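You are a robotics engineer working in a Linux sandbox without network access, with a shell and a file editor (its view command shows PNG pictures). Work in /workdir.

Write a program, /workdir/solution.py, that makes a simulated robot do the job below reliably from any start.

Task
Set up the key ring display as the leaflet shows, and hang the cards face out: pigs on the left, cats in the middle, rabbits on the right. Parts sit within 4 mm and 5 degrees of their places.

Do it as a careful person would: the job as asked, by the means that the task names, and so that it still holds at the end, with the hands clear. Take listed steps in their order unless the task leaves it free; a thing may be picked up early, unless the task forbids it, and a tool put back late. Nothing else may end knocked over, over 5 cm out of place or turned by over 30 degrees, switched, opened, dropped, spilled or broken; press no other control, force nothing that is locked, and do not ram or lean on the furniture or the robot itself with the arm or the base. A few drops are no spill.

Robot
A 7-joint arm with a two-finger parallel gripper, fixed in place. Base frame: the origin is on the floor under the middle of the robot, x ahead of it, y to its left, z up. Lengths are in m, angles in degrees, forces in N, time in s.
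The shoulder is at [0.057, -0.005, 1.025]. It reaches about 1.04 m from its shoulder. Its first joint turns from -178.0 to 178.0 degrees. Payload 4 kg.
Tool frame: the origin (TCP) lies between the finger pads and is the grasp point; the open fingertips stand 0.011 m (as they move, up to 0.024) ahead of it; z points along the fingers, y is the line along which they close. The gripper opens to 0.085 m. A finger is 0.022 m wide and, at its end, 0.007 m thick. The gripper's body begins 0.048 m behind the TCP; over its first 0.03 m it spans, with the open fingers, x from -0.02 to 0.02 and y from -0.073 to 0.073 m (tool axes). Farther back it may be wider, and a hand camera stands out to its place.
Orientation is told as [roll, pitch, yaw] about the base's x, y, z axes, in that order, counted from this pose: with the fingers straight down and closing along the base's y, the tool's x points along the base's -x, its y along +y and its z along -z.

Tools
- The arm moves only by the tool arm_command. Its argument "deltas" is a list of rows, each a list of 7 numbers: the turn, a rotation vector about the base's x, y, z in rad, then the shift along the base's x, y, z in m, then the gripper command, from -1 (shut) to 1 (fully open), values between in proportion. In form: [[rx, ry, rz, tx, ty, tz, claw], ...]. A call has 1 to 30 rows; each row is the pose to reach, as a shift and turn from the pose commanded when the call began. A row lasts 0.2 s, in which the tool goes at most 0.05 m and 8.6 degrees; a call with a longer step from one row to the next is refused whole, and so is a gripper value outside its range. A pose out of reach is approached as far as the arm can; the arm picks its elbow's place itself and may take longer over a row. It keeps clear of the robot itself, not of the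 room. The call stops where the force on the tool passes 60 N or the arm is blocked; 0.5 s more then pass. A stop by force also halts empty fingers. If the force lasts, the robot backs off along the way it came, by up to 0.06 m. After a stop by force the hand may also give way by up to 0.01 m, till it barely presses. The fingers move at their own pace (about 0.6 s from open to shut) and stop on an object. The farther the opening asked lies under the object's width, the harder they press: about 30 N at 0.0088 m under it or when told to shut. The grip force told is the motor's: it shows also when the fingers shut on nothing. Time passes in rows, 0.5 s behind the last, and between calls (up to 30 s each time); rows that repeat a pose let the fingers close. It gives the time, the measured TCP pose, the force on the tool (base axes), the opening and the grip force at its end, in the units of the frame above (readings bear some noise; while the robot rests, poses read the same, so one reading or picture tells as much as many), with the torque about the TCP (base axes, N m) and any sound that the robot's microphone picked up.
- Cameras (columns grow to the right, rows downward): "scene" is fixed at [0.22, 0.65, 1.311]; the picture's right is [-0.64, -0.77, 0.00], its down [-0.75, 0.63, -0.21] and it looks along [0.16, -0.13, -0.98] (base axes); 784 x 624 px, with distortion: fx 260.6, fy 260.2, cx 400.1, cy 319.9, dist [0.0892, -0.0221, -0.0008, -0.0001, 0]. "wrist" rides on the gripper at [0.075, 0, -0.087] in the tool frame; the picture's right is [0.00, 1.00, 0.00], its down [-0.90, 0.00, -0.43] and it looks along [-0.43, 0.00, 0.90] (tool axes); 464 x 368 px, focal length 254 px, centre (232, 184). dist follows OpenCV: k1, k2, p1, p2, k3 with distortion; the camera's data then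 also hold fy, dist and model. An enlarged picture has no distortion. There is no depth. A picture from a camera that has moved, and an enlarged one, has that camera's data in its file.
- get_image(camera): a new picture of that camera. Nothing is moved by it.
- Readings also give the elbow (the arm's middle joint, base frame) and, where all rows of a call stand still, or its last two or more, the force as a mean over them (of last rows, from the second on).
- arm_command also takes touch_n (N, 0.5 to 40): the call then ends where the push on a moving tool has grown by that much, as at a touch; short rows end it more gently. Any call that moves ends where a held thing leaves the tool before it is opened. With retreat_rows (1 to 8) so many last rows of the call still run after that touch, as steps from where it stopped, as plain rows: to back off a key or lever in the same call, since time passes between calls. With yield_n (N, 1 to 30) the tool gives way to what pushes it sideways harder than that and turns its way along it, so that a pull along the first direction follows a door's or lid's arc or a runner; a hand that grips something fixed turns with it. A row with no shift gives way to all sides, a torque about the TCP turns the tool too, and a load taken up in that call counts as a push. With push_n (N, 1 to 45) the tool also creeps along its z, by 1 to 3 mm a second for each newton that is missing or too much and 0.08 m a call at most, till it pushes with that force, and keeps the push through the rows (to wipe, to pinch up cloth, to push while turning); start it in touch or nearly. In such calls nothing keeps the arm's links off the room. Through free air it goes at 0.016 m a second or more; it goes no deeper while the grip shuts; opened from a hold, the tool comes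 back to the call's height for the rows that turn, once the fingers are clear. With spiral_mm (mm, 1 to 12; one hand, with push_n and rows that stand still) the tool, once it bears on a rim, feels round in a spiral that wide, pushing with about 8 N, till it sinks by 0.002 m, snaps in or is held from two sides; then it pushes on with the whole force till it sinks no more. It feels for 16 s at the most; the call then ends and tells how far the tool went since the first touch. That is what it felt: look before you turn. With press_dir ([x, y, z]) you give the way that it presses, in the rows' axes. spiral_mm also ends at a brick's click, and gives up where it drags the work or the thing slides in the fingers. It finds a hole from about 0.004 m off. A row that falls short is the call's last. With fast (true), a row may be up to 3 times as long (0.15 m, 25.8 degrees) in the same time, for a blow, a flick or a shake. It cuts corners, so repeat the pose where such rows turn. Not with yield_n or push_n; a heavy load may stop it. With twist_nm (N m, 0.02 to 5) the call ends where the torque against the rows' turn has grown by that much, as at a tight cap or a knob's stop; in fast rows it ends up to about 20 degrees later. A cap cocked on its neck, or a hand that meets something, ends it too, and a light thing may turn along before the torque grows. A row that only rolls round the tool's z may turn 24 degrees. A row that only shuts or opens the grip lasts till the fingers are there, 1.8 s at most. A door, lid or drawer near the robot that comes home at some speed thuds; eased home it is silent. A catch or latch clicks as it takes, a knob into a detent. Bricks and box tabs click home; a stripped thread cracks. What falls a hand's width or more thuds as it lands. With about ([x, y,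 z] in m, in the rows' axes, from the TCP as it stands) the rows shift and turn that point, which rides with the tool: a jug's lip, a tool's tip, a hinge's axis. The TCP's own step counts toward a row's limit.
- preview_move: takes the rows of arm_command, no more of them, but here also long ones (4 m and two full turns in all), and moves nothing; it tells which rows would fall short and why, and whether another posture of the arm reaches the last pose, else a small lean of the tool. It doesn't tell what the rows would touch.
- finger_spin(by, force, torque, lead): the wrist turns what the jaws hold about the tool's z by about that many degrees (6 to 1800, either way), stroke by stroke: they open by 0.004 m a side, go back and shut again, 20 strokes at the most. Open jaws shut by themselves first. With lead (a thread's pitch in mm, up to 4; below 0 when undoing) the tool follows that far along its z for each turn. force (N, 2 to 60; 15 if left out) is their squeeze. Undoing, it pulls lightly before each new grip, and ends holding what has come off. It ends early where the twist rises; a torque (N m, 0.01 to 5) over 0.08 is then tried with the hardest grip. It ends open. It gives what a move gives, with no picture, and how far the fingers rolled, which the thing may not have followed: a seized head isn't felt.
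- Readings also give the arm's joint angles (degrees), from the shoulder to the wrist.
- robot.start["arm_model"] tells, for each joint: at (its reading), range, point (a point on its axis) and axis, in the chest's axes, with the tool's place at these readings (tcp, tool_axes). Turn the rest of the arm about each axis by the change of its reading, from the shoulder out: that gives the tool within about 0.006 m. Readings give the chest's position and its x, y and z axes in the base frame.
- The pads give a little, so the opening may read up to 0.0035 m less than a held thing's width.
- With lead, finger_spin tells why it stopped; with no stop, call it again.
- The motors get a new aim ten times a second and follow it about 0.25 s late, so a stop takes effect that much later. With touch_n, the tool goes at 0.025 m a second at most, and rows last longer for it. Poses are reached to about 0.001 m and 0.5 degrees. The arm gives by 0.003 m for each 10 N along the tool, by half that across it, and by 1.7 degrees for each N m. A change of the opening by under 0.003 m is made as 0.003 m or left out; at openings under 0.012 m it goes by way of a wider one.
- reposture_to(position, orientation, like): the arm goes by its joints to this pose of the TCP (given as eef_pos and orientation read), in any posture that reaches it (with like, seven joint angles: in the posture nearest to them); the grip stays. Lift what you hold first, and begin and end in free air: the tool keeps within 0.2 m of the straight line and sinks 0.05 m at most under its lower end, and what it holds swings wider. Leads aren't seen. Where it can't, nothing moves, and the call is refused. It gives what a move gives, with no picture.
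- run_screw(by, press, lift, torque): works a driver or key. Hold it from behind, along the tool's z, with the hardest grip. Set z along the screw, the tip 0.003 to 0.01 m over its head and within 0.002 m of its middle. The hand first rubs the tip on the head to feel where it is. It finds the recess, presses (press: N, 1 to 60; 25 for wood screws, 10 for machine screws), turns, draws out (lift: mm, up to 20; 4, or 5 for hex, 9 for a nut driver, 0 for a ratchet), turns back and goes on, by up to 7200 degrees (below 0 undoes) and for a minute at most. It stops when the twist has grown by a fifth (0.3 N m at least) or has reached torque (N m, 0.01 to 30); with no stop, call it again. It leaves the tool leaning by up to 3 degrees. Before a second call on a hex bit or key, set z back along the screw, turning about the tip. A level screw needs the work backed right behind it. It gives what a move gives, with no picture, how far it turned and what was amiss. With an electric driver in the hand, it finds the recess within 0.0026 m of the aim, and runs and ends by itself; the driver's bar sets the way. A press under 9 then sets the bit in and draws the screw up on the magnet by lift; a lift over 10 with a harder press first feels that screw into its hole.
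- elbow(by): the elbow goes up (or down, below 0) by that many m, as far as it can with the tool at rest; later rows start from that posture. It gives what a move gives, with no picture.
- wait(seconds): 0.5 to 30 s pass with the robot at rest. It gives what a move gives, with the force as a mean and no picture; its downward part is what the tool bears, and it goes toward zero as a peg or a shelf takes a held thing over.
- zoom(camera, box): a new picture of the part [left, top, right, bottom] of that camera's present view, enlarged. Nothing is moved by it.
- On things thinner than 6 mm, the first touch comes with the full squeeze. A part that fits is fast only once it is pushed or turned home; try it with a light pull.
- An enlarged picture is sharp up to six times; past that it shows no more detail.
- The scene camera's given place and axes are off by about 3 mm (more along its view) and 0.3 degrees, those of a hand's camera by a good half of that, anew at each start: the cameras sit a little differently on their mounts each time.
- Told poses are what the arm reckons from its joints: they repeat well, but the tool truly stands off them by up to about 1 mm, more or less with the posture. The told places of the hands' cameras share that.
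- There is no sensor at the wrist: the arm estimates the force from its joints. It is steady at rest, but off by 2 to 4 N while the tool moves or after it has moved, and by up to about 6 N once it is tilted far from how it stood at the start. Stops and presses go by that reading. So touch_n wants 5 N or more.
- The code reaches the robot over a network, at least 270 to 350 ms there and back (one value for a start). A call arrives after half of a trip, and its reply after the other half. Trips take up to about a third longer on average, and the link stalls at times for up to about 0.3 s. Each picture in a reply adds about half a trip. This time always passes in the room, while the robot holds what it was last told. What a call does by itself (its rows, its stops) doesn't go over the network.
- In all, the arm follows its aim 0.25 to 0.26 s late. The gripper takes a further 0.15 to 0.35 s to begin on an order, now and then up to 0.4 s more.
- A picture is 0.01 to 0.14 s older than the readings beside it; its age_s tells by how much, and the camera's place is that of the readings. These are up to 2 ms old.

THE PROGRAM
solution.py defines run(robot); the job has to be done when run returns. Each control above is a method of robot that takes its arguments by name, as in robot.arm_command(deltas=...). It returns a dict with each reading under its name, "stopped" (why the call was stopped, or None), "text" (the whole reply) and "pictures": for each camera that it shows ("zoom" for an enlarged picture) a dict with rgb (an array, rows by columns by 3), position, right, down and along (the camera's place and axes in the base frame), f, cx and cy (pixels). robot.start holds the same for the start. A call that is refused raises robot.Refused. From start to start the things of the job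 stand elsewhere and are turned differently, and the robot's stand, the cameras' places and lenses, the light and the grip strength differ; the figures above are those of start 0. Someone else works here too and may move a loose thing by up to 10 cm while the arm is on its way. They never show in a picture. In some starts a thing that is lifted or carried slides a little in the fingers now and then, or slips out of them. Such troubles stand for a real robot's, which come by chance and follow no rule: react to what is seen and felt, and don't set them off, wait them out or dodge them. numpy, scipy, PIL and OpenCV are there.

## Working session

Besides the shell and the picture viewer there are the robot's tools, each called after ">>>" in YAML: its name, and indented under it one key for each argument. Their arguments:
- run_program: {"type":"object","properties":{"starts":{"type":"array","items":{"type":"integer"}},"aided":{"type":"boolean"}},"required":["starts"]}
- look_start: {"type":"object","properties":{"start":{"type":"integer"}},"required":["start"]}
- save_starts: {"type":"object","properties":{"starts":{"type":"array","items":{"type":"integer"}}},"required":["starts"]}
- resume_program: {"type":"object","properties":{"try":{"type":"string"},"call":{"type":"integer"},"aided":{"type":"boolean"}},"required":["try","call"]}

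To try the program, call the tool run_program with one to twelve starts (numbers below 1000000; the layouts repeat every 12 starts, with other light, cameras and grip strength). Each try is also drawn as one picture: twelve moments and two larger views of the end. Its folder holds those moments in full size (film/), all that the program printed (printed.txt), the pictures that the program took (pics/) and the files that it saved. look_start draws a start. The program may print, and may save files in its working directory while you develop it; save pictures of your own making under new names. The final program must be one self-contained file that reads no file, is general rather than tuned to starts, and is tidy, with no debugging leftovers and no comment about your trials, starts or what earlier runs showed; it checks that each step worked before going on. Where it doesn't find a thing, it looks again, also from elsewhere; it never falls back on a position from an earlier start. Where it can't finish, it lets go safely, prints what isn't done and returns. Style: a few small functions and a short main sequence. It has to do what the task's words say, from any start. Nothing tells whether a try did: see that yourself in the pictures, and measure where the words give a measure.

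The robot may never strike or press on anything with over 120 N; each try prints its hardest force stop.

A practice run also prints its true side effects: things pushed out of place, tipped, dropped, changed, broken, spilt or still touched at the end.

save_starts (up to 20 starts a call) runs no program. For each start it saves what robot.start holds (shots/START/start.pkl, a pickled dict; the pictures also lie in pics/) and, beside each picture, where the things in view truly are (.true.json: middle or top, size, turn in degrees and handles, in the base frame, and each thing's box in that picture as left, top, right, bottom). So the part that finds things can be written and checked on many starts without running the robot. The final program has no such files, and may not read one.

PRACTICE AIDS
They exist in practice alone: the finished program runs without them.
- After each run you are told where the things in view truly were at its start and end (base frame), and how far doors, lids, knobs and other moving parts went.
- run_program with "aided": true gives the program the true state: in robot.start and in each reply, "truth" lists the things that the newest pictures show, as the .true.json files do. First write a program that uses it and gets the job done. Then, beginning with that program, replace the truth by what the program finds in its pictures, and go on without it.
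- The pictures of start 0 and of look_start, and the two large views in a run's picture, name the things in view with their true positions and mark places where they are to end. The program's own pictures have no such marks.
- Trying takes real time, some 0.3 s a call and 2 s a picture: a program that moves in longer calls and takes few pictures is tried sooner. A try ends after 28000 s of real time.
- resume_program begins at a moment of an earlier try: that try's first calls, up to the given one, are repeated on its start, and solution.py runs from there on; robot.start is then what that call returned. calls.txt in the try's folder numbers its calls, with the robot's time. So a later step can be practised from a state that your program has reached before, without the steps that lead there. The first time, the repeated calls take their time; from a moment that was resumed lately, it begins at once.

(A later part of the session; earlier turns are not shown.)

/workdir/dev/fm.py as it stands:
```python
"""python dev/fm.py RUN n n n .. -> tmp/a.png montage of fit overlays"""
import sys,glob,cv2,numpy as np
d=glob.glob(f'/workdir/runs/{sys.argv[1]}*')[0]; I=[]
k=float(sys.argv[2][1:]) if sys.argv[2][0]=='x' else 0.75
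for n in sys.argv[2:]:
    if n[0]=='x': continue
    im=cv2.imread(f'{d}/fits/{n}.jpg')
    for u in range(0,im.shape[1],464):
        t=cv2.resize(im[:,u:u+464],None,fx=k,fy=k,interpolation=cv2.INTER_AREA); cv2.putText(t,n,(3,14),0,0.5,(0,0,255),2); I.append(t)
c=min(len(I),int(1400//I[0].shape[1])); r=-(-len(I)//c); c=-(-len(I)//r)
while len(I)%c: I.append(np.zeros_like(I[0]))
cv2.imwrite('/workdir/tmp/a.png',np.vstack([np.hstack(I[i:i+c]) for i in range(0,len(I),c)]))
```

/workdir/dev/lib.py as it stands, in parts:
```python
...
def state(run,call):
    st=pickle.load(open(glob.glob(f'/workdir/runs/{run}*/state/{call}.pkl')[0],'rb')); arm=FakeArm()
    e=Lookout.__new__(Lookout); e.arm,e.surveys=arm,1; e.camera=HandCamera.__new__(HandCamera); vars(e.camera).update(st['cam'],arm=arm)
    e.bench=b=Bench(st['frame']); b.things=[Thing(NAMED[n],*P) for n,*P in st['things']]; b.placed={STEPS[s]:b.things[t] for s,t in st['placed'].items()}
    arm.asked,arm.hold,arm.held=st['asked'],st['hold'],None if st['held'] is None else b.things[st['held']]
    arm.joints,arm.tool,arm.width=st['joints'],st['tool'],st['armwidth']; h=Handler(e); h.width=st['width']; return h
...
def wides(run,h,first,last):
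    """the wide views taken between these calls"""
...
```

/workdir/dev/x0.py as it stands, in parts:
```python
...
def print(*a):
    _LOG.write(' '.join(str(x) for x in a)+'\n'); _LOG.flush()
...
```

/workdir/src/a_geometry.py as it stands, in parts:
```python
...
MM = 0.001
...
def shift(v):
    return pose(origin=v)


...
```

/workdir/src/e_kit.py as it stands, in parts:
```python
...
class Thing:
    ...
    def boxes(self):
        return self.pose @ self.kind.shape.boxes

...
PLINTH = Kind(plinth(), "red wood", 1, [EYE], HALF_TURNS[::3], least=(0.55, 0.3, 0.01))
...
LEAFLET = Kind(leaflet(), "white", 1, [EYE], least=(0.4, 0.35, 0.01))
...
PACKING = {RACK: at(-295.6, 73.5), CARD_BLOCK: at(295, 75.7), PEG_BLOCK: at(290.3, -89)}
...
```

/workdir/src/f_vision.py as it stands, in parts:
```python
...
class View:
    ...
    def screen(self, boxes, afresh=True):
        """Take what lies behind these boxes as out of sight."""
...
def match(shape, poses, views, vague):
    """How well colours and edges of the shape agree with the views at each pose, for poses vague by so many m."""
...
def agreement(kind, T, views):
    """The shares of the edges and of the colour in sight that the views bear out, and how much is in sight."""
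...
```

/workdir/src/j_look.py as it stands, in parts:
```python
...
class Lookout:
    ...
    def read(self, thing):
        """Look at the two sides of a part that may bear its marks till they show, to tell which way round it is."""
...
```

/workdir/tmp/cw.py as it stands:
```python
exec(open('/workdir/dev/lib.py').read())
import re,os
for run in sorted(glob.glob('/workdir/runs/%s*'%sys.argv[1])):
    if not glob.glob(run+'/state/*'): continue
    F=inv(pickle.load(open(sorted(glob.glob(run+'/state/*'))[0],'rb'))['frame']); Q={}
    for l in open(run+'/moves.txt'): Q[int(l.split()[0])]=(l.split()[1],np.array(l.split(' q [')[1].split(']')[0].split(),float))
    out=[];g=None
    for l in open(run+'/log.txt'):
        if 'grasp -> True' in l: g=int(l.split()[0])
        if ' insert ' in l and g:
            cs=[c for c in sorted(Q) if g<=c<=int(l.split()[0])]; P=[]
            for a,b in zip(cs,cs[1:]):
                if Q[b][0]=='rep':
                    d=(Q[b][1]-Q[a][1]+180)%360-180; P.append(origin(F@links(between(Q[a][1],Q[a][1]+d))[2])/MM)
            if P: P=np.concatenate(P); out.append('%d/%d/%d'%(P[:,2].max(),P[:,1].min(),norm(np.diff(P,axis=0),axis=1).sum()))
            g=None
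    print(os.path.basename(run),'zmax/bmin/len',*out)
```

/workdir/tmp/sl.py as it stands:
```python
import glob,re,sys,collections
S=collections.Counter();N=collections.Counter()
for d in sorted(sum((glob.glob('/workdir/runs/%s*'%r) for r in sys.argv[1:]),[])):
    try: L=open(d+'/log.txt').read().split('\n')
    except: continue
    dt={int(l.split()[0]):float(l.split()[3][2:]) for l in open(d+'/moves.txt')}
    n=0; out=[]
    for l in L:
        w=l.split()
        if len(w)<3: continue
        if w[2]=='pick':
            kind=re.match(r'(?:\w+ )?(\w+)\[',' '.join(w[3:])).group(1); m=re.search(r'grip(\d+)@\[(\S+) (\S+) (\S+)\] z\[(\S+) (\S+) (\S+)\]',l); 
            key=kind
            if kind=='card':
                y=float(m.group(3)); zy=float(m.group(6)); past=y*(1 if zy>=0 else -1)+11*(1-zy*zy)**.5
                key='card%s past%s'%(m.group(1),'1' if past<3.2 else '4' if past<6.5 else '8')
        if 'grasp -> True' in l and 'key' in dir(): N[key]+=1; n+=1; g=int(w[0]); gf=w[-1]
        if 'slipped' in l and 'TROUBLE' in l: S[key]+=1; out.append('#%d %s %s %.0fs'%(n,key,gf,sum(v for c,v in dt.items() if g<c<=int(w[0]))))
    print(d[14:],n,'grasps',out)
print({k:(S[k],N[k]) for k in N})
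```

```bash
cd /workdir; export OMP_NUM_THREADS=1 OPENBLAS_NUM_THREADS=1; awk '$1>=150 && $1<=216' runs/066_start34/log.txt | grep -v "fit#" | cut -c1-150 | tail -22; awk '$1>=590 && $1<=600' runs/066_start34/log.txt | cut -c1-130 | tail -8;  awk '$1>=350 && $1<=361' runs/066_start30/log.txt | cut -c1-130 | tail -8
```

```text
153 257s arm_command 2 F [-0.8 1.1 -1.1] w14.7 STOP in row 2: the force on the tool chan 
155 262s arm_command 9 F [0.6 -0.6 -0.5] w14.7 STOP in row 4: the force on the tool chan 
155 262s insert 0.0 -> False 
165 276s arm_command 2 F [0.8 0.2 -1] w14.7 STOP in row 2: the force on the tool chan 
166 279s arm_command 2 F [0.4 -0.3 0.9] w14.7 STOP in row 2: the force on the tool chan 
166 279s insert 1.3 -> False 
176 294s arm_command 2 F [0.8 1.8 1.6] w14.7 STOP in row 2: the force on the tool chan 
177 297s arm_command 2 F [0.4 -0.3 4.9] w14.7 
178 299s arm_command 9 F [1.4 0.5 0.8] w14.7 STOP in row 5: the force on the tool chan 
178 299s insert -1.3 -> False 
188 317s arm_command 2 F [-0.9 1.1 5.4] w14.7 
189 319s arm_command 8 F [-1.5 0.7 2.9] w14.7 STOP in row 5: the force on the tool chan 
189 319s insert 0.3 -> False 
201 340s arm_command 2 F [-0.1 0.3 -1] w14.7 STOP in row 2: the force on the tool chan 
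203 345s arm_command 10 F [1.3 1 -0.3] w14.7 STOP in row 7: the force on the tool chan 
203 345s insert 2.6 -> False 
214 364s arm_command 9 F [-2.2 0.1 -0.1] w14.7 STOP in row 8: the force on the tool chan 
215 366s arm_command 4 F [-2.3 -1.2 0.1] w14.7 STOP in row 4: the force on the tool chan 
215 366s insert -2.6 -> False 
216 370s TROUBLE Trouble('the header did not go in') ['set_plinth', '<genexpr>', 'park', 'bring', 'put']
593 1014s pick finial[153 -184 14] x[-0.8 0.6 0] z[0 0 1] grip21@[0 0 -6] z[0 0 -1] x[-1 0 0] 
598 1020s fit#250 finial [0.81 0.98] [0 -0.1 -1.8] [0.3 0.2 0.5] 
600 1022s fit#251 finial [0.46 0.49] [0 -0.1 -0.5] [0 0.1 0.3] 
600 1022s fit#252 finial [0.46 0.49] [0 -0.1 -0.5] [0 0.1 0.3] 
600 1022s fit#253 finial [0.48 0.49] [5 7.8 3.8] [-0.1 -1 0.6] 
600 1023s fit#254 finial [0.48 0.49] [0.4 4.1 -0.2] [0.5 1.5 0.6] 
600 1023s TROUBLE Trouble('the finial has been moved') ['carry_out', 'bring', 'pick', 'sight']
600 1023s look_over
355 656s fit#158 panel [0.78 0.6] [0.1 -0.2 0] [0.1 0 0.1] ERR [-0.3 0 -0.5]
355 656s fit#159 panel [0.78 0.6] [0.1 -0.2 0] [0.1 0 0.1] ERR [-0.3 0 -0.5]
356 656s scoop 
358 661s arm_command 21 F [-1.2 -0.4 7.4] w85.7 
359 662s arm_command 2 F [-3.5 -0.5 12.4] w86.4 
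360 665s grasp -> False w79.2 g21
361 669s TROUBLE Trouble('the panel could not be taken') ['carry_out', 'bring', 'pick']
361 669s look_over
```

```bash
cd /workdir && cat > tmp/ih.py <<'EOF'
# in-hand fits: sequences of (agreement, err) per check_hold
import glob,re,sys,collections,numpy as np
kind=sys.argv[1]; rows=[]
for d in sorted(sum((glob.glob('/workdir/runs/%s*'%r) for r in sys.argv[2:]),[])):
    held=None; G=collections.OrderedDict()
    for l in open(d+'/log.txt'):
        if 'grasp -> True' in l: held=int(l.split()[0])
        if 'release' in l or 'TROUBLE' in l: held=None
        m=re.match(r'(\d+) \S+ fit#(\d+) (.*?) \[(\S+) (\S+)\] \[(.*?)\] \[(.*?)\] ERR \[(.*?)\]',l)
        if m and held and m.group(3).endswith(kind):
            e=np.array(m.group(8).split(),float)-[-0.6,0,-0.4]; G.setdefault((held,int(m.group(1))),[]).append((float(m.group(4)),round(float(np.linalg.norm(e)),1),int(m.group(2))))
    rows+=[(d[14:],k[1],v) for k,v in G.items()]
one=[r[2][0] for r in rows if len(r[2])==1]; print(len(rows),'checks',len(one),'single; err pct',np.percentile([o[1] for o in one],[50,90,99]),'agree',np.percentile([o[0] for o in one],[10,50,90]))
print('bad singles',[(r[0],r[2][0]) for r in rows if len(r[2])==1 and r[2][0][1]>2.3])
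for r in rows:
    if len(r[2])>1 and (len(r[2])>2 or r[2][1][1]>2): print(r[0][2:],r[2][0][2],*['%.2f/%.1f'%v[:2] for v in r[2]])
EOF
python tmp/ih.py card 054 058 066 | cut -c1-400 | head -70
```

```text
467 checks 452 single; err pct [  1.3  188.01 487.38] agree [0.86  0.905 0.94 ]
bad singles [('054_start17', (0.93, 5.9, 150)), ('054_start17', (0.79, 5.9, 151)), ('054_start17', (0.95, 5.9, 177)), ('054_start17', (0.93, 6.0, 178)), ('054_start17', (0.91, 6.0, 179)), ('054_start17', (0.89, 6.2, 188)), ('054_start17', (0.9, 6.6, 191)), ('054_start17', (0.9, 6.7, 192)), ('054_start17', (0.86, 6.4, 201)), ('054_start17', (0.91, 5.9, 205)), ('054_start17', (0.88, 6.0, 206)), ('05
4_start19 159 0.46/365.1 0.51/367.3 0.59/372.2
4_start19 162 0.52/397.3 0.52/397.7 0.48/423.6
4_start19 165 0.31/355.6 0.31/355.2 0.89/438.9
4_start19 168 0.62/10.4 0.66/10.5 0.72/14.8
8_start22 173 0.65/506.5 0.93/506.5
8_start33 170 0.74/2.0 0.75/2.1 0.74/2.0
6_start34 491 0.72/5.9 0.76/4.8 0.87/0.2 0.57/9.6
6_start34 829 0.34/4.0 0.47/4.1 0.53/1.1 0.88/0.4
6_start34 942 0.68/2.4 0.70/2.3 0.80/4.0 0.73/13.3
6_start34 946 0.73/2.8 0.73/3.0 0.74/3.6 0.67/7.4
```

```bash
cd /workdir && sed -i "s/^print('bad singles'.*$//" tmp/ih.py; for k in post panel peg; do echo == $k; python tmp/ih.py $k 058 066 | cut -c1-120 | head -32; done
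```

```text
== post
274 checks 154 single; err pct [1.45  2.77  7.273] agree [0.79 0.83 0.88]
8_start13 6 0.73/1.0 0.74/1.8 0.35/48.1
8_start13 9 0.77/0.9 0.75/1.2 0.56/21.8
8_start13 12 0.75/0.8 0.74/1.5 0.74/1.2
8_start13 21 0.78/10.4 0.75/9.5 0.50/72.7
8_start13 28 0.72/1.5 0.72/1.6 0.72/1.5
8_start13 31 0.76/1.4 0.75/1.4 0.73/1.3
8_start13 36 0.76/1.4 0.76/1.2 0.76/1.4
8_start13 61 0.69/0.8 0.70/6.3 0.71/6.3
8_start13 104 0.63/0.6 0.63/1.4 0.63/1.7
8_start13 107 0.75/0.7 0.73/0.5 0.58/2.4
8_start13 112 0.60/1.7 0.57/1.3 0.61/6.1
8_start13 115 0.67/2.6 0.68/3.4 0.69/4.5
8_start13 131 0.55/1.7 0.54/2.3 0.59/5.3
8_start13 139 0.59/1.6 0.60/2.3 0.60/2.6
8_start13 156 0.68/1.9 0.69/1.8 0.62/12.4
8_start13 169 0.74/1.3 0.74/1.3 0.57/8.6
8_start15 13 0.73/2.4 0.73/2.6 0.47/71.7
8_start15 17 0.78/1.3 0.79/4.4
8_start15 28 0.77/9.1 0.76/11.9 0.48/70.6
8_start15 52 0.78/1.7 0.68/7.9 0.68/8.8
8_start15 67 0.64/2.3 0.65/2.3 0.64/6.1
8_start15 89 0.75/2.1 0.75/2.1 0.75/2.1
8_start16 6 0.75/1.3 0.73/2.6 0.45/45.8
8_start16 11 0.73/1.7 0.74/1.5 0.43/48.5
8_start16 20 0.77/1.5 0.77/4.8 0.41/59.0
8_start16 27 0.74/2.0 0.74/2.0 0.74/2.0
8_start16 30 0.75/1.7 0.75/1.9 0.63/1.4
8_start16 35 0.77/1.4 0.78/1.4 0.78/1.4
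8_start16 82 0.76/1.8 0.74/2.0 0.69/9.4
8_start16 98 0.72/2.0 0.69/5.2 0.64/11.1
8_start17 7 0.52/4.0 0.87/3.7
== panel
187 checks 157 single; err pct [1.2   2.24  5.308] agree [0.81 0.87 0.93]
8_start13 45 0.73/0.8 0.76/1.2 0.76/1.3
8_start13 193 0.76/1.2 0.76/1.3 0.76/1.3
8_start13 207 0.75/1.1 0.74/1.2 0.72/1.9
8_start13 296 0.75/1.3 0.75/1.3 0.75/1.3
8_start15 116 0.77/1.5 0.77/1.7 0.77/1.6
8_start23 48 0.70/1.1 0.71/1.3 0.76/5.3
6_start26 168 0.75/2.1 0.75/2.2 0.84/2.3 0.84/2.4
6_start26 187 0.76/1.4 0.76/1.4 0.76/1.5 0.75/1.5
6_start28 109 0.45/1.1 0.49/1.5 0.71/4.0 0.96/0.7
6_start28 144 0.75/1.2 0.76/1.2 0.77/1.2 0.72/12.0
6_start28 158 0.78/3.1 0.78/3.1
6_start28 207 0.72/6.2 0.72/6.2 0.85/1.7 0.82/3.0
6_start28 239 0.78/2.6 0.79/2.6
6_start30 113 0.77/0.9 0.77/0.9 0.78/0.3 0.64/7.8
6_start30 134 0.34/25.4 0.39/24.6 0.62/7.8 0.47/30.1
6_start30 138 0.27/8.4 0.55/10.1 0.86/2.0 0.73/3.4
6_start30 219 0.76/1.2 0.76/1.2 0.74/1.2 0.75/0.8
6_start30 240 0.79/1.2 0.79/3.4
6_start30 242 0.73/4.2 0.72/4.1 0.72/4.2 0.73/4.2
6_start34 340 0.77/0.3 0.77/0.3 0.76/0.2 0.76/0.2
6_start34 359 0.76/0.3 0.76/0.3 0.75/0.5 0.75/0.5
== peg
201 checks 166 single; err pct [1.1   1.75  2.235] agree [0.795 0.82  0.85 ]
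8_start13 246 0.77/1.6 0.78/1.6 0.78/1.6
8_start13 412 0.76/1.6 0.75/1.3 0.76/1.4
8_start15 111 0.75/1.7 0.78/3.2 0.72/11.7
8_start15 139 0.78/1.4 0.82/3.2
8_start15 170 0.76/1.1 0.76/1.1 0.77/1.3
8_start15 264 0.74/1.5 0.74/1.8 0.77/3.1
8_start15 314 0.76/1.3 0.76/1.4 0.76/1.6
8_start16 183 0.75/1.0 0.75/1.1 0.75/1.2
8_start16 202 0.75/1.3 0.77/2.1 0.78/1.6
8_start17 182 0.73/0.8 0.73/1.3 0.72/1.8
8_start17 246 0.78/1.2 0.74/4.3 0.74/7.4
8_start23 171 0.77/0.9 0.77/1.2 0.75/1.1
8_start23 185 0.74/1.0 0.75/1.5 0.74/1.5
6_start25 318 0.77/2.5 0.78/2.4 0.78/2.0 0.79/1.4
6_start25 352 0.35/1.9 0.80/2.1
6_start26 163 0.77/1.5 0.77/1.5 0.77/1.4 0.68/6.9
6_start26 172 0.77/1.7 0.78/1.7 0.73/5.0 0.75/5.5
6_start26 230 0.46/0.9 0.72/1.2 0.73/1.6 0.73/2.0
6_start34 541 0.45/1.5 0.72/1.2 0.74/1.5 0.75/3.1
6_start34 633 0.17/61.7 0.30/60.9 0.26/58.3 0.28/56.5
6_start34 818 0.42/0.7 0.71/0.2 0.72/0.5 0.71/0.5
6_start34 825 0.21/3.9 0.48/2.6 0.48/1.7 0.57/1.5
6_start34 866 0.46/5.3 0.69/2.8 0.70/2.5 0.84/1.3
6_start34 905 0.21/62.5 0.60/62.1 0.60/60.6 0.61/60.6
6_start34 960 0.14/62.5 0.18/60.5 0.26/62.3 0.54/64.8
```

```bash
cd /workdir && export OMP_NUM_THREADS=1 OPENBLAS_NUM_THREADS=1; awk '$1>=78 && $1<=166' runs/066_start34/log.txt | grep -v "arm_command" | cut -c1-150 | tail -24
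```

```text
130 227s fit#70 header [0.76 0.86] [0.2 0 0.3] [1.1 -0.7 0.5] 
130 227s fit#71 header [0.74 0.84] [-0.9 2 1.8] [-1.6 2.4 -1.9] 
130 227s fit#72 header [0.74 0.85] [-1.9 0.6 5.7] [-0.2 -2.2 2.1] 
130 227s pick header[-157 -88 27] x[-0.1 -1 0] z[0 0 1] grip15@[2 0 6] z[0.3 0 -1] x[-1 0 -0.3] 
133 232s fit#73 header [0.92 0.98] [-0.1 0.2 0] [-1.1 -0.4 -1] 
135 233s fit#74 header [0.93 0.99] [-0.2 0.3 0] [0 -0.1 -0.1] 
138 236s grasp -> True w15.2 g27
140 238s fit#75 header [0.92 1] [0 0 0.1] [-0.4 -0.1 -0.3] 
140 238s put slot header[-295 18 33] x[-1 0 0] z[0 0 1] 
144 245s fit#76 header [0.94 1] [0 0.1 0] [0 0 0] 
148 249s fit#77 rack [0.67 0.35] [-0.1 -0.3 -0.1] [0.6 0.5 0] 
148 249s fit#78 rack [0.67 0.35] [-0.1 -0.2 -0.1] [0.6 0.5 0] 
148 249s fit#79 rack [0.75 0.35] [1.3 -1.7 -0.7] [1.3 3.3 1.7] 
148 249s fit#80 rack [0.8 0.37] [4.5 -4 1.6] [5.5 -8.5 2.2] 
150 251s fit#81 header [0.93 1] [0 0.1 0] [-0.2 0 -0.1] 
155 262s insert 0.0 -> False 
160 268s fit#82 rack [0.69 0.14] [-0.9 1.1 0] [-0.2 -0.2 -1] 
160 268s fit#83 rack [0.66 0.14] [-0.5 1.3 0.1] [-0.1 0 -1.1] 
160 269s fit#84 rack [0.66 0.14] [-1.7 3 0.2] [-1.4 -0.9 -1.7] 
160 269s fit#85 rack [0.74 0.1] [-2.2 2.8 -0.4] [1.7 -1.4 -1.7] 
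162 271s fit#86 header [0.48 0.96] [-0.2 0.4 -0.2] [0.3 -0.1 0.2] 
162 271s fit#87 header [0.38 0.96] [0.2 0.5 0.1] [0.2 0 -0.1] 
162 271s fit#88 header [0.94 1] [0 4.2 0] [2.2 0.1 -0.4] 
166 279s insert 1.3 -> False 
```

```bash
cd /workdir && export OMP_NUM_THREADS=1 OPENBLAS_NUM_THREADS=1; python dev/fm.py 066_start34 x0.8 78 80 83 251
```

```text
(no output)
```

View /workdir/tmp/a.png

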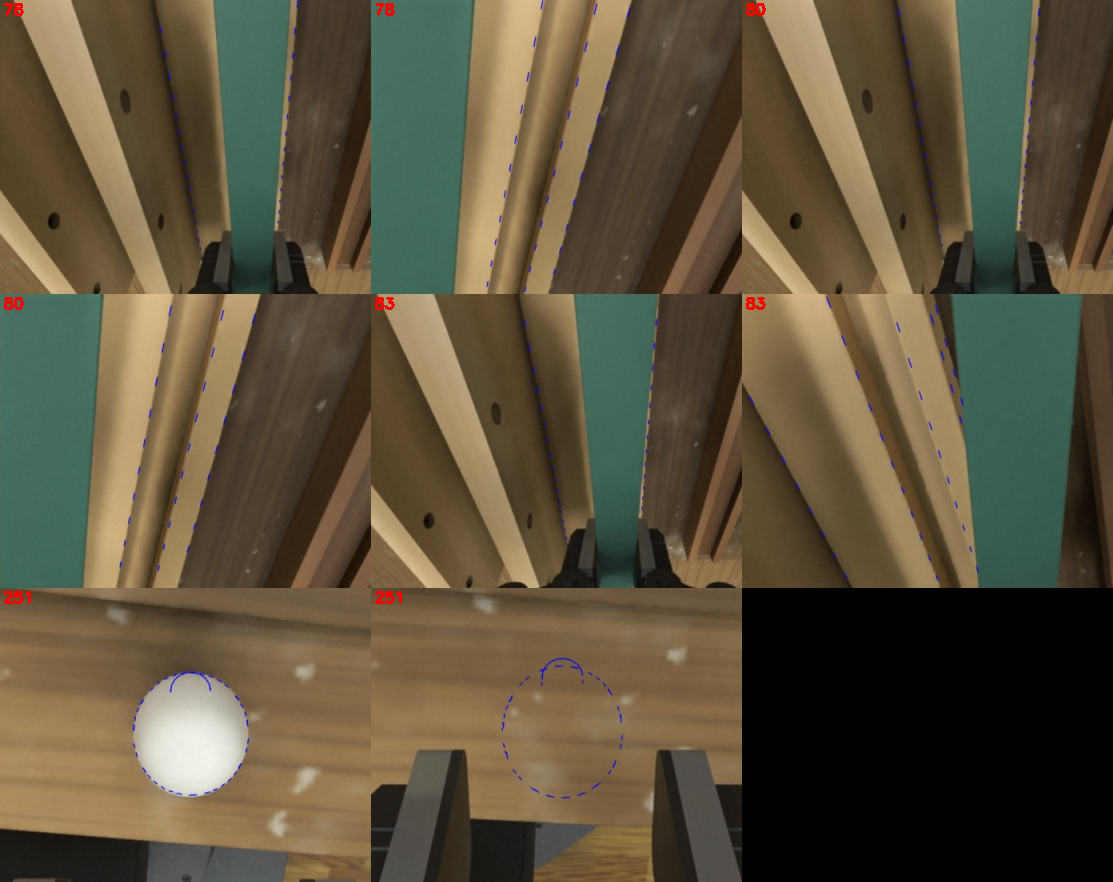

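```bash
cd /workdir && export OMP_NUM_THREADS=1 OPENBLAS_NUM_THREADS=1; python tmp/cw.py 066_start25; python tmp/cw.py 066_start26;  python tmp/cw.py 066_start34; python tmp/sl.py 053 054 058 066 | cut -c1-220; grep -h "put step1[0458] \|put step[689] " runs/066_start2[56]/log.txt | cut -c1-80 | head -12
```

```text
066_start25 zmax/bmin/len 154/-115/556 176/-49/301 304/-224/1036 296/-138/229 355/10/386 348/8/411 328/-142/390 327/14/585 324/-127/308 129/-120/267 140/-125/271 139/-114/255 166/-193/680 144/-166/262 148/-150/547 217/-119/1376 132/-168/502 223/-88/297 214/-100/294 221/-111/164 374/-125/918 120/-184/176 152/-135/265 256/-257/810 196/-168/213 199/-97/361
066_start26 zmax/bmin/len 229/-185/1300 77/-74/169 262/-76/389 363/68/411 355/68/385 373/1/501 358/-16/716 324/-56/286 134/-60/277 133/-119/278 129/-65/202 178/-68/601 147/-39/250 125/-38/220 217/-109/299 206/-82/367
066_start34 zmax/bmin/len 86/-118/170 132/-84/169 206/-30/362 185/-175/390 204/-195/362 291/-135/342 362/28/388 348/31/394 263/-129/301 318/-134/372 324/-49/485 320/-197/362 132/-114/273 138/-68/209 129/-70/191 130/-210/891 126/-193/261 87/-90/243 139/-186/338 108/-159/237 158/-77/548 128/-172/299 160/-151/408 351/58/14 318/47/7 127/-110/291 121/-153/503 128/-103/167 119/-108/543 134/-111/214 202/-76/218 134/-114/439
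053_start0 32 grasps ['#14 peg g30 2s']
053_start11 20 grasps []
053_start2 21 grasps ['#16 peg g31 6s', '#21 card46 past1 g15 14s']
053_start4 11 grasps []
053_start5 8 grasps []
053_start7 1 grasps []
054_start13 8 grasps ['#8 post g23 2s']
054_start15 0 grasps []
054_start17 21 grasps ['#13 card46 past1 g15 12s', '#14 card46 past4 g15 2s']
054_start18 27 grasps []
054_start19 13 grasps ['#7 panel g21 2s']
054_start20 29 grasps []
054_start22 21 grasps ['#21 peg g38 2s']
054_start33 23 grasps []
058_start13 31 grasps ['#16 card46 past8 g13 2s', '#25 card76 past1 g11 2s', '#27 card46 past1 g14 12s', '#28 card46 past1 g13 4s']
058_start15 28 grasps []
058_start16 21 grasps ['#2 post g39 5s', '#14 peg g39 6s']
058_start17 20 grasps ['#13 card46 past1 g15 31s']
058_start19 10 grasps []
058_start22 28 grasps []
058_start23 24 grasps ['#19 card46 past1 g16 22s']
058_start33 13 grasps ['#6 panel g27 10s']
066_start24 8 grasps ['#4 header g29 10s', '#8 panel g35 18s']
066_start25 32 grasps ['#1 header g20 11s', '#4 post g17 13s', '#12 finial g12 9s', '#16 peg g21 15s', '#26 card46 past8 g12 8s']
066_start26 18 grasps ['#8 finial g13 11s', '#17 peg g31 11s']
066_start28 11 grasps ['#5 panel g20 9s', '#9 panel g23 6s']
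066_start30 17 grasps ['#7 panel g26 10s', '#10 header g29 11s', '#16 finial g21 11s']
066_start31 9 grasps ['#7 panel g24 12s']
066_start32 5 grasps ['#2 post g26 10s']
066_start34 42 grasps ['#1 header g27 11s', '#10 panel g32 9s', '#14 finial g15 7s', '#20 card46 past4 g18 13s', '#23 card46 past1 g17 10s', '#29 card46 past8 g18 23s', '#30 card46 past1 g17 2s', '#36 card46 past1 g17 9s
{'header': (4, 49), 'post': (4, 96), 'panel': (8, 72), 'finial': (4, 55), 'peg': (6, 108), 'card46 past1': (9, 86), 'card46 past4': (2, 39), 'card76 past1': (1, 14), 'card46 past8': (3, 33)}
487 831s put step6 finial[-116 14 241] x[1 0 0] z[0 0 1] 
603 1027s put step8 peg[-64 -8 103] x[1 0 0] z[0 -1 0.2] 
632 1076s put step9 peg[-2 -8 103] x[1 0 0] z[0 -1 0.2] 
664 1127s put step10 peg[61 -9 104] x[1 0 0] z[0 -1 0.2] 
740 1275s put step10 peg[59 -10 102] x[1 0 0] z[0 -1 0.2] 
938 1634s put step14 peg[-64 -7 187] x[1 0 0] z[0 -1 0.2] 
976 1694s put step15 peg[-2 -9 187] x[1 0 0] z[0 -1 0.2] 
1267 2323s put step18 yellow card[-2 -11 158] x[1 0 0] z[0 -0.1 1] 
294 473s put step6 finial[-115 70 240] x[1 0 0] z[0 0 1] 
418 679s put step8 peg[-63 49 103] x[1 0 0] z[0 -1 0.2] 
449 729s put step9 peg[0 50 103] x[1 0 0] z[0 -1 0.2] 
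478 781s put step10 peg[61 50 103] x[1 0 0] z[0 -1 0.2] 
```

```bash
cd /workdir && export OMP_NUM_THREADS=1 OPENBLAS_NUM_THREADS=1; cp -r src tmp/src_066; cat dev/sub.py; cat tmp/r.py; grep -n "class Thing" -A22 src/d_shapes.py src/e_kit.py | cut -c1-150 | head -30; cat > tmp/t.py <<'EOF'
exec(open('/workdir/dev/lib.py').read())
for run,st,a,b in (('066_start24',414,414,442),('066_start24',147,147,169),('066_start28',190,190,220)):
    h=state(run,st); B=h.bench; V=wides(run,h,a,b)[:3]
    for k in (*PACKING,LEAFLET,PLINTH):
        t=B.one(k)
        for v in V: v.screen(B.boxes(t,part='screens'))
        print(k.shape.name,agreement(k,t.pose,V)[:2],[round(agreement(k,shift(d*MM*B.frame[:3,:3]@np.array(u))@t.pose,V)[0],2) for d in (8,30,70) for u in ((1,0,0),(0,1,0),(.7,-.7,0))])
EOF
python tmp/t.py
```

```text
def sub(f,a,b,n=1):
    f='/workdir/'+f if '/' in f else __import__('glob').glob(f'/workdir/src/{f[0]}_*.py')[0]
    s=open(f).read(); assert a in s,(f,a); open(f,'w').write(s.replace(a,b,n))
def cut(f,a,b,new):
    f='/workdir/'+f if '/' in f else __import__('glob').glob(f'/workdir/src/{f[0]}_*.py')[0]
    s=open(f).read(); i=s.index(a); j=s.index(b,i) if b else len(s); open(f,'w').write(s[:i]+new+s[j:])
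exec(open('/workdir/dev/lib.py').read())
import os
class Done(Exception): pass
def rep(self, joints, splits=3):
    P.append(origin(F@links(between(self.joints,joints))[2])/MM); self.joints=joints; self.locate(links(joints)[2]); return True
def line(self, goal, pace=0, **k): self.joints=reaching(goal,self.joints); self.locate(goal)
FakeArm.reposture=rep; FakeArm.line=line; FakeArm.go=line
_r=Arm.route
def route(self,g,o,rein):
    t=time.time(); s=_r(self,g,o,rein); R.append('%s%.2f:%.1fs'%('' if s else 'X',rein,time.time()-t)); return s
FakeArm.route=route
for run in sys.argv[1:]:
    d=glob.glob(f'/workdir/runs/{run}*')[0]; L=open(d+'/log.txt').read().split('\n'); out=[]
    for l in L:
        w=l.split()
        if len(w)>3 and w[2]=='put' and w[3].startswith('step'):
            h=state(run,int(w[0])); F=inv(h.bench.frame); P=[];R=[]
            if not h.arm.held: continue
            goal=located(h.bench,STEPS[int(w[3][4:])]); t=time.time()
            try: place,tool=h.plan_put([goal])
            except Trouble: continue
            t=time.time()-t
            (back,),(lifted,)=hand_way(place,tool[None]); ok=h.arm.reach(lifted[-1],h.eyes.obstacles(),[tool,back[-1]])
            Q=np.concatenate(P) if P else np.zeros((1,3)); out.append('%s:%d/%d/%d n%d %s'%(w[3][4:],Q[:,2].max(),Q[:,1].min(),norm(np.diff(Q,axis=0),axis=1).sum(),len(P),','.join(R)))
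    print(run,' | '.join(out))
src/e_kit.py:23:class Thing:
src/e_kit.py-24-    """A thing at a pose. It is doubtful till its marks have shown which way round it is."""
src/e_kit.py-25-    kind: Kind
src/e_kit.py-26-    pose: np.ndarray
src/e_kit.py-27-    doubtful: bool = False
src/e_kit.py-28-    lost: bool = False
src/e_kit.py-29-
src/e_kit.py-30-    @property
src/e_kit.py-31-    def boxes(self):
src/e_kit.py-32-        return self.pose @ self.kind.shape.boxes
src/e_kit.py-33-
src/e_kit.py-34-    @property
src/e_kit.py-35-    def corners(self):
src/e_kit.py-36-        return apply(self.boxes, CORNERS).reshape(-1, 3)
src/e_kit.py-37-
src/e_kit.py-38-    @property
src/e_kit.py-39-    def screens(self):
src/e_kit.py-40-        return self.pose @ self.kind.shape.screens
src/e_kit.py-41-
src/e_kit.py-42-
src/e_kit.py-43-def plinth():
src/e_kit.py-44-    shape = Shape("plinth", 12).block(box(280, 114.6, 30), "red wood")
src/e_kit.py-45-    for x in (-110, 110):
rack [0.38 0.98] [np.float64(0.23), np.float64(0.27), np.float64(0.2), np.float64(0.2), np.float64(0.27), np.float64(0.1), np.float64(0.21), np.float64(0.14), np.float64(0.13)]
card block [0.62 0.87] [np.float64(0.43), np.float64(0.24), np.float64(0.18), np.float64(0.4), np.float64(0.21), np.float64(0.23), np.float64(0.39), np.float64(0.25), np.float64(0.18)]
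peg block [0.45 0.94] [np.float64(0.34), np.float64(0.23), np.float64(0.19), np.float64(0.28), np.float64(0.2), np.float64(0.19), np.float64(0.22), np.float64(0.1), np.float64(0.13)]
leaflet [0.68 0.66] [np.float64(0.59), np.float64(0.5), np.float64(0.33), np.float64(0.42), np.float64(0.35), np.float64(0.24), np.float64(0.42), np.float64(0.22), np.float64(0.23)]
plinth [0.45 0.99] [np.float64(0.42), np.float64(0.23), np.float64(0.19), np.float64(0.31), np.float64(0.14), np.float64(0.17), np.float64(0.22), np.float64(0.12), np.float64(0.15)]
rack [0.43 0.7 ] [np.float64(0.26), np.float64(0.31), np.float64(0.16), np.float64(0.23), np.float64(0.32), np.float64(0.12), np.float64(0.22), np.float64(0.29), np.float64(0.27)]
card block [0.62 0.91] [np.float64(0.41), np.float64(0.23), np.float64(0.22), np.float64(0.38), np.float64(0.21), np.float64(0.22), np.float64(0.4), np.float64(0.26), np.float64(0.19)]
peg block [0.74 1.  ] [np.float64(0.39), np.float64(0.38), np.float64(0.22), np.float64(0.38), np.float64(0.27), np.float64(0.17), np.float64(0.33), np.float64(0.13), np.float64(0.14)]
leaflet [0.8  0.63] [np.float64(0.62), np.float64(0.39), np.float64(0.38), np.float64(0.55), np.float64(0.21), np.float64(0.2), np.float64(0.5), np.float64(0.11), np.float64(0.21)]
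plinth [0.65 0.95] [np.float64(0.39), np.float64(0.34), np.float64(0.19), np.float64(0.34), np.float64(0.21), np.float64(0.16), np.float64(0.24), np.float64(0.17), np.float64(0.14)]
rack [0.34 0.91] [np.float64(0.22), np.float64(0.19), np.float64(0.11), np.float64(0.21), np.float64(0.22), np.float64(0.09), np.float64(0.23), np.float64(0.19), np.float64(0.15)]
card block [0.84 0.93] [np.float64(0.61), np.float64(0.2), np.float64(0.15), np.float64(0.52), np.float64(0.2), np.float64(0.28), np.float64(0.52), np.float64(0.3), np.float64(0.18)]
peg block [0.79 0.95] [np.float64(0.52), np.float64(0.37), np.float64(0.17), np.float64(0.38), np.float64(0.27), np.float64(0.17), np.float64(0.36), np.float64(0.1), np.float64(0.17)]
leaflet [0.76 0.72] [np.float64(0.58), np.float64(0.42), np.float64(0.32), np.float64(0.26), np.float64(0.3), np.float64(0.3), np.float64(0.18), np.float64(0.13), np.float64(0.15)]
plinth [0.44 0.97] [np.float64(0.29), np.float64(0.26), np.float64(0.3), np.float64(0.26), np.float64(0.16), np.float64(0.21), np.float64(0.19), np.float64(0.12), np.float64(0.18)]
```

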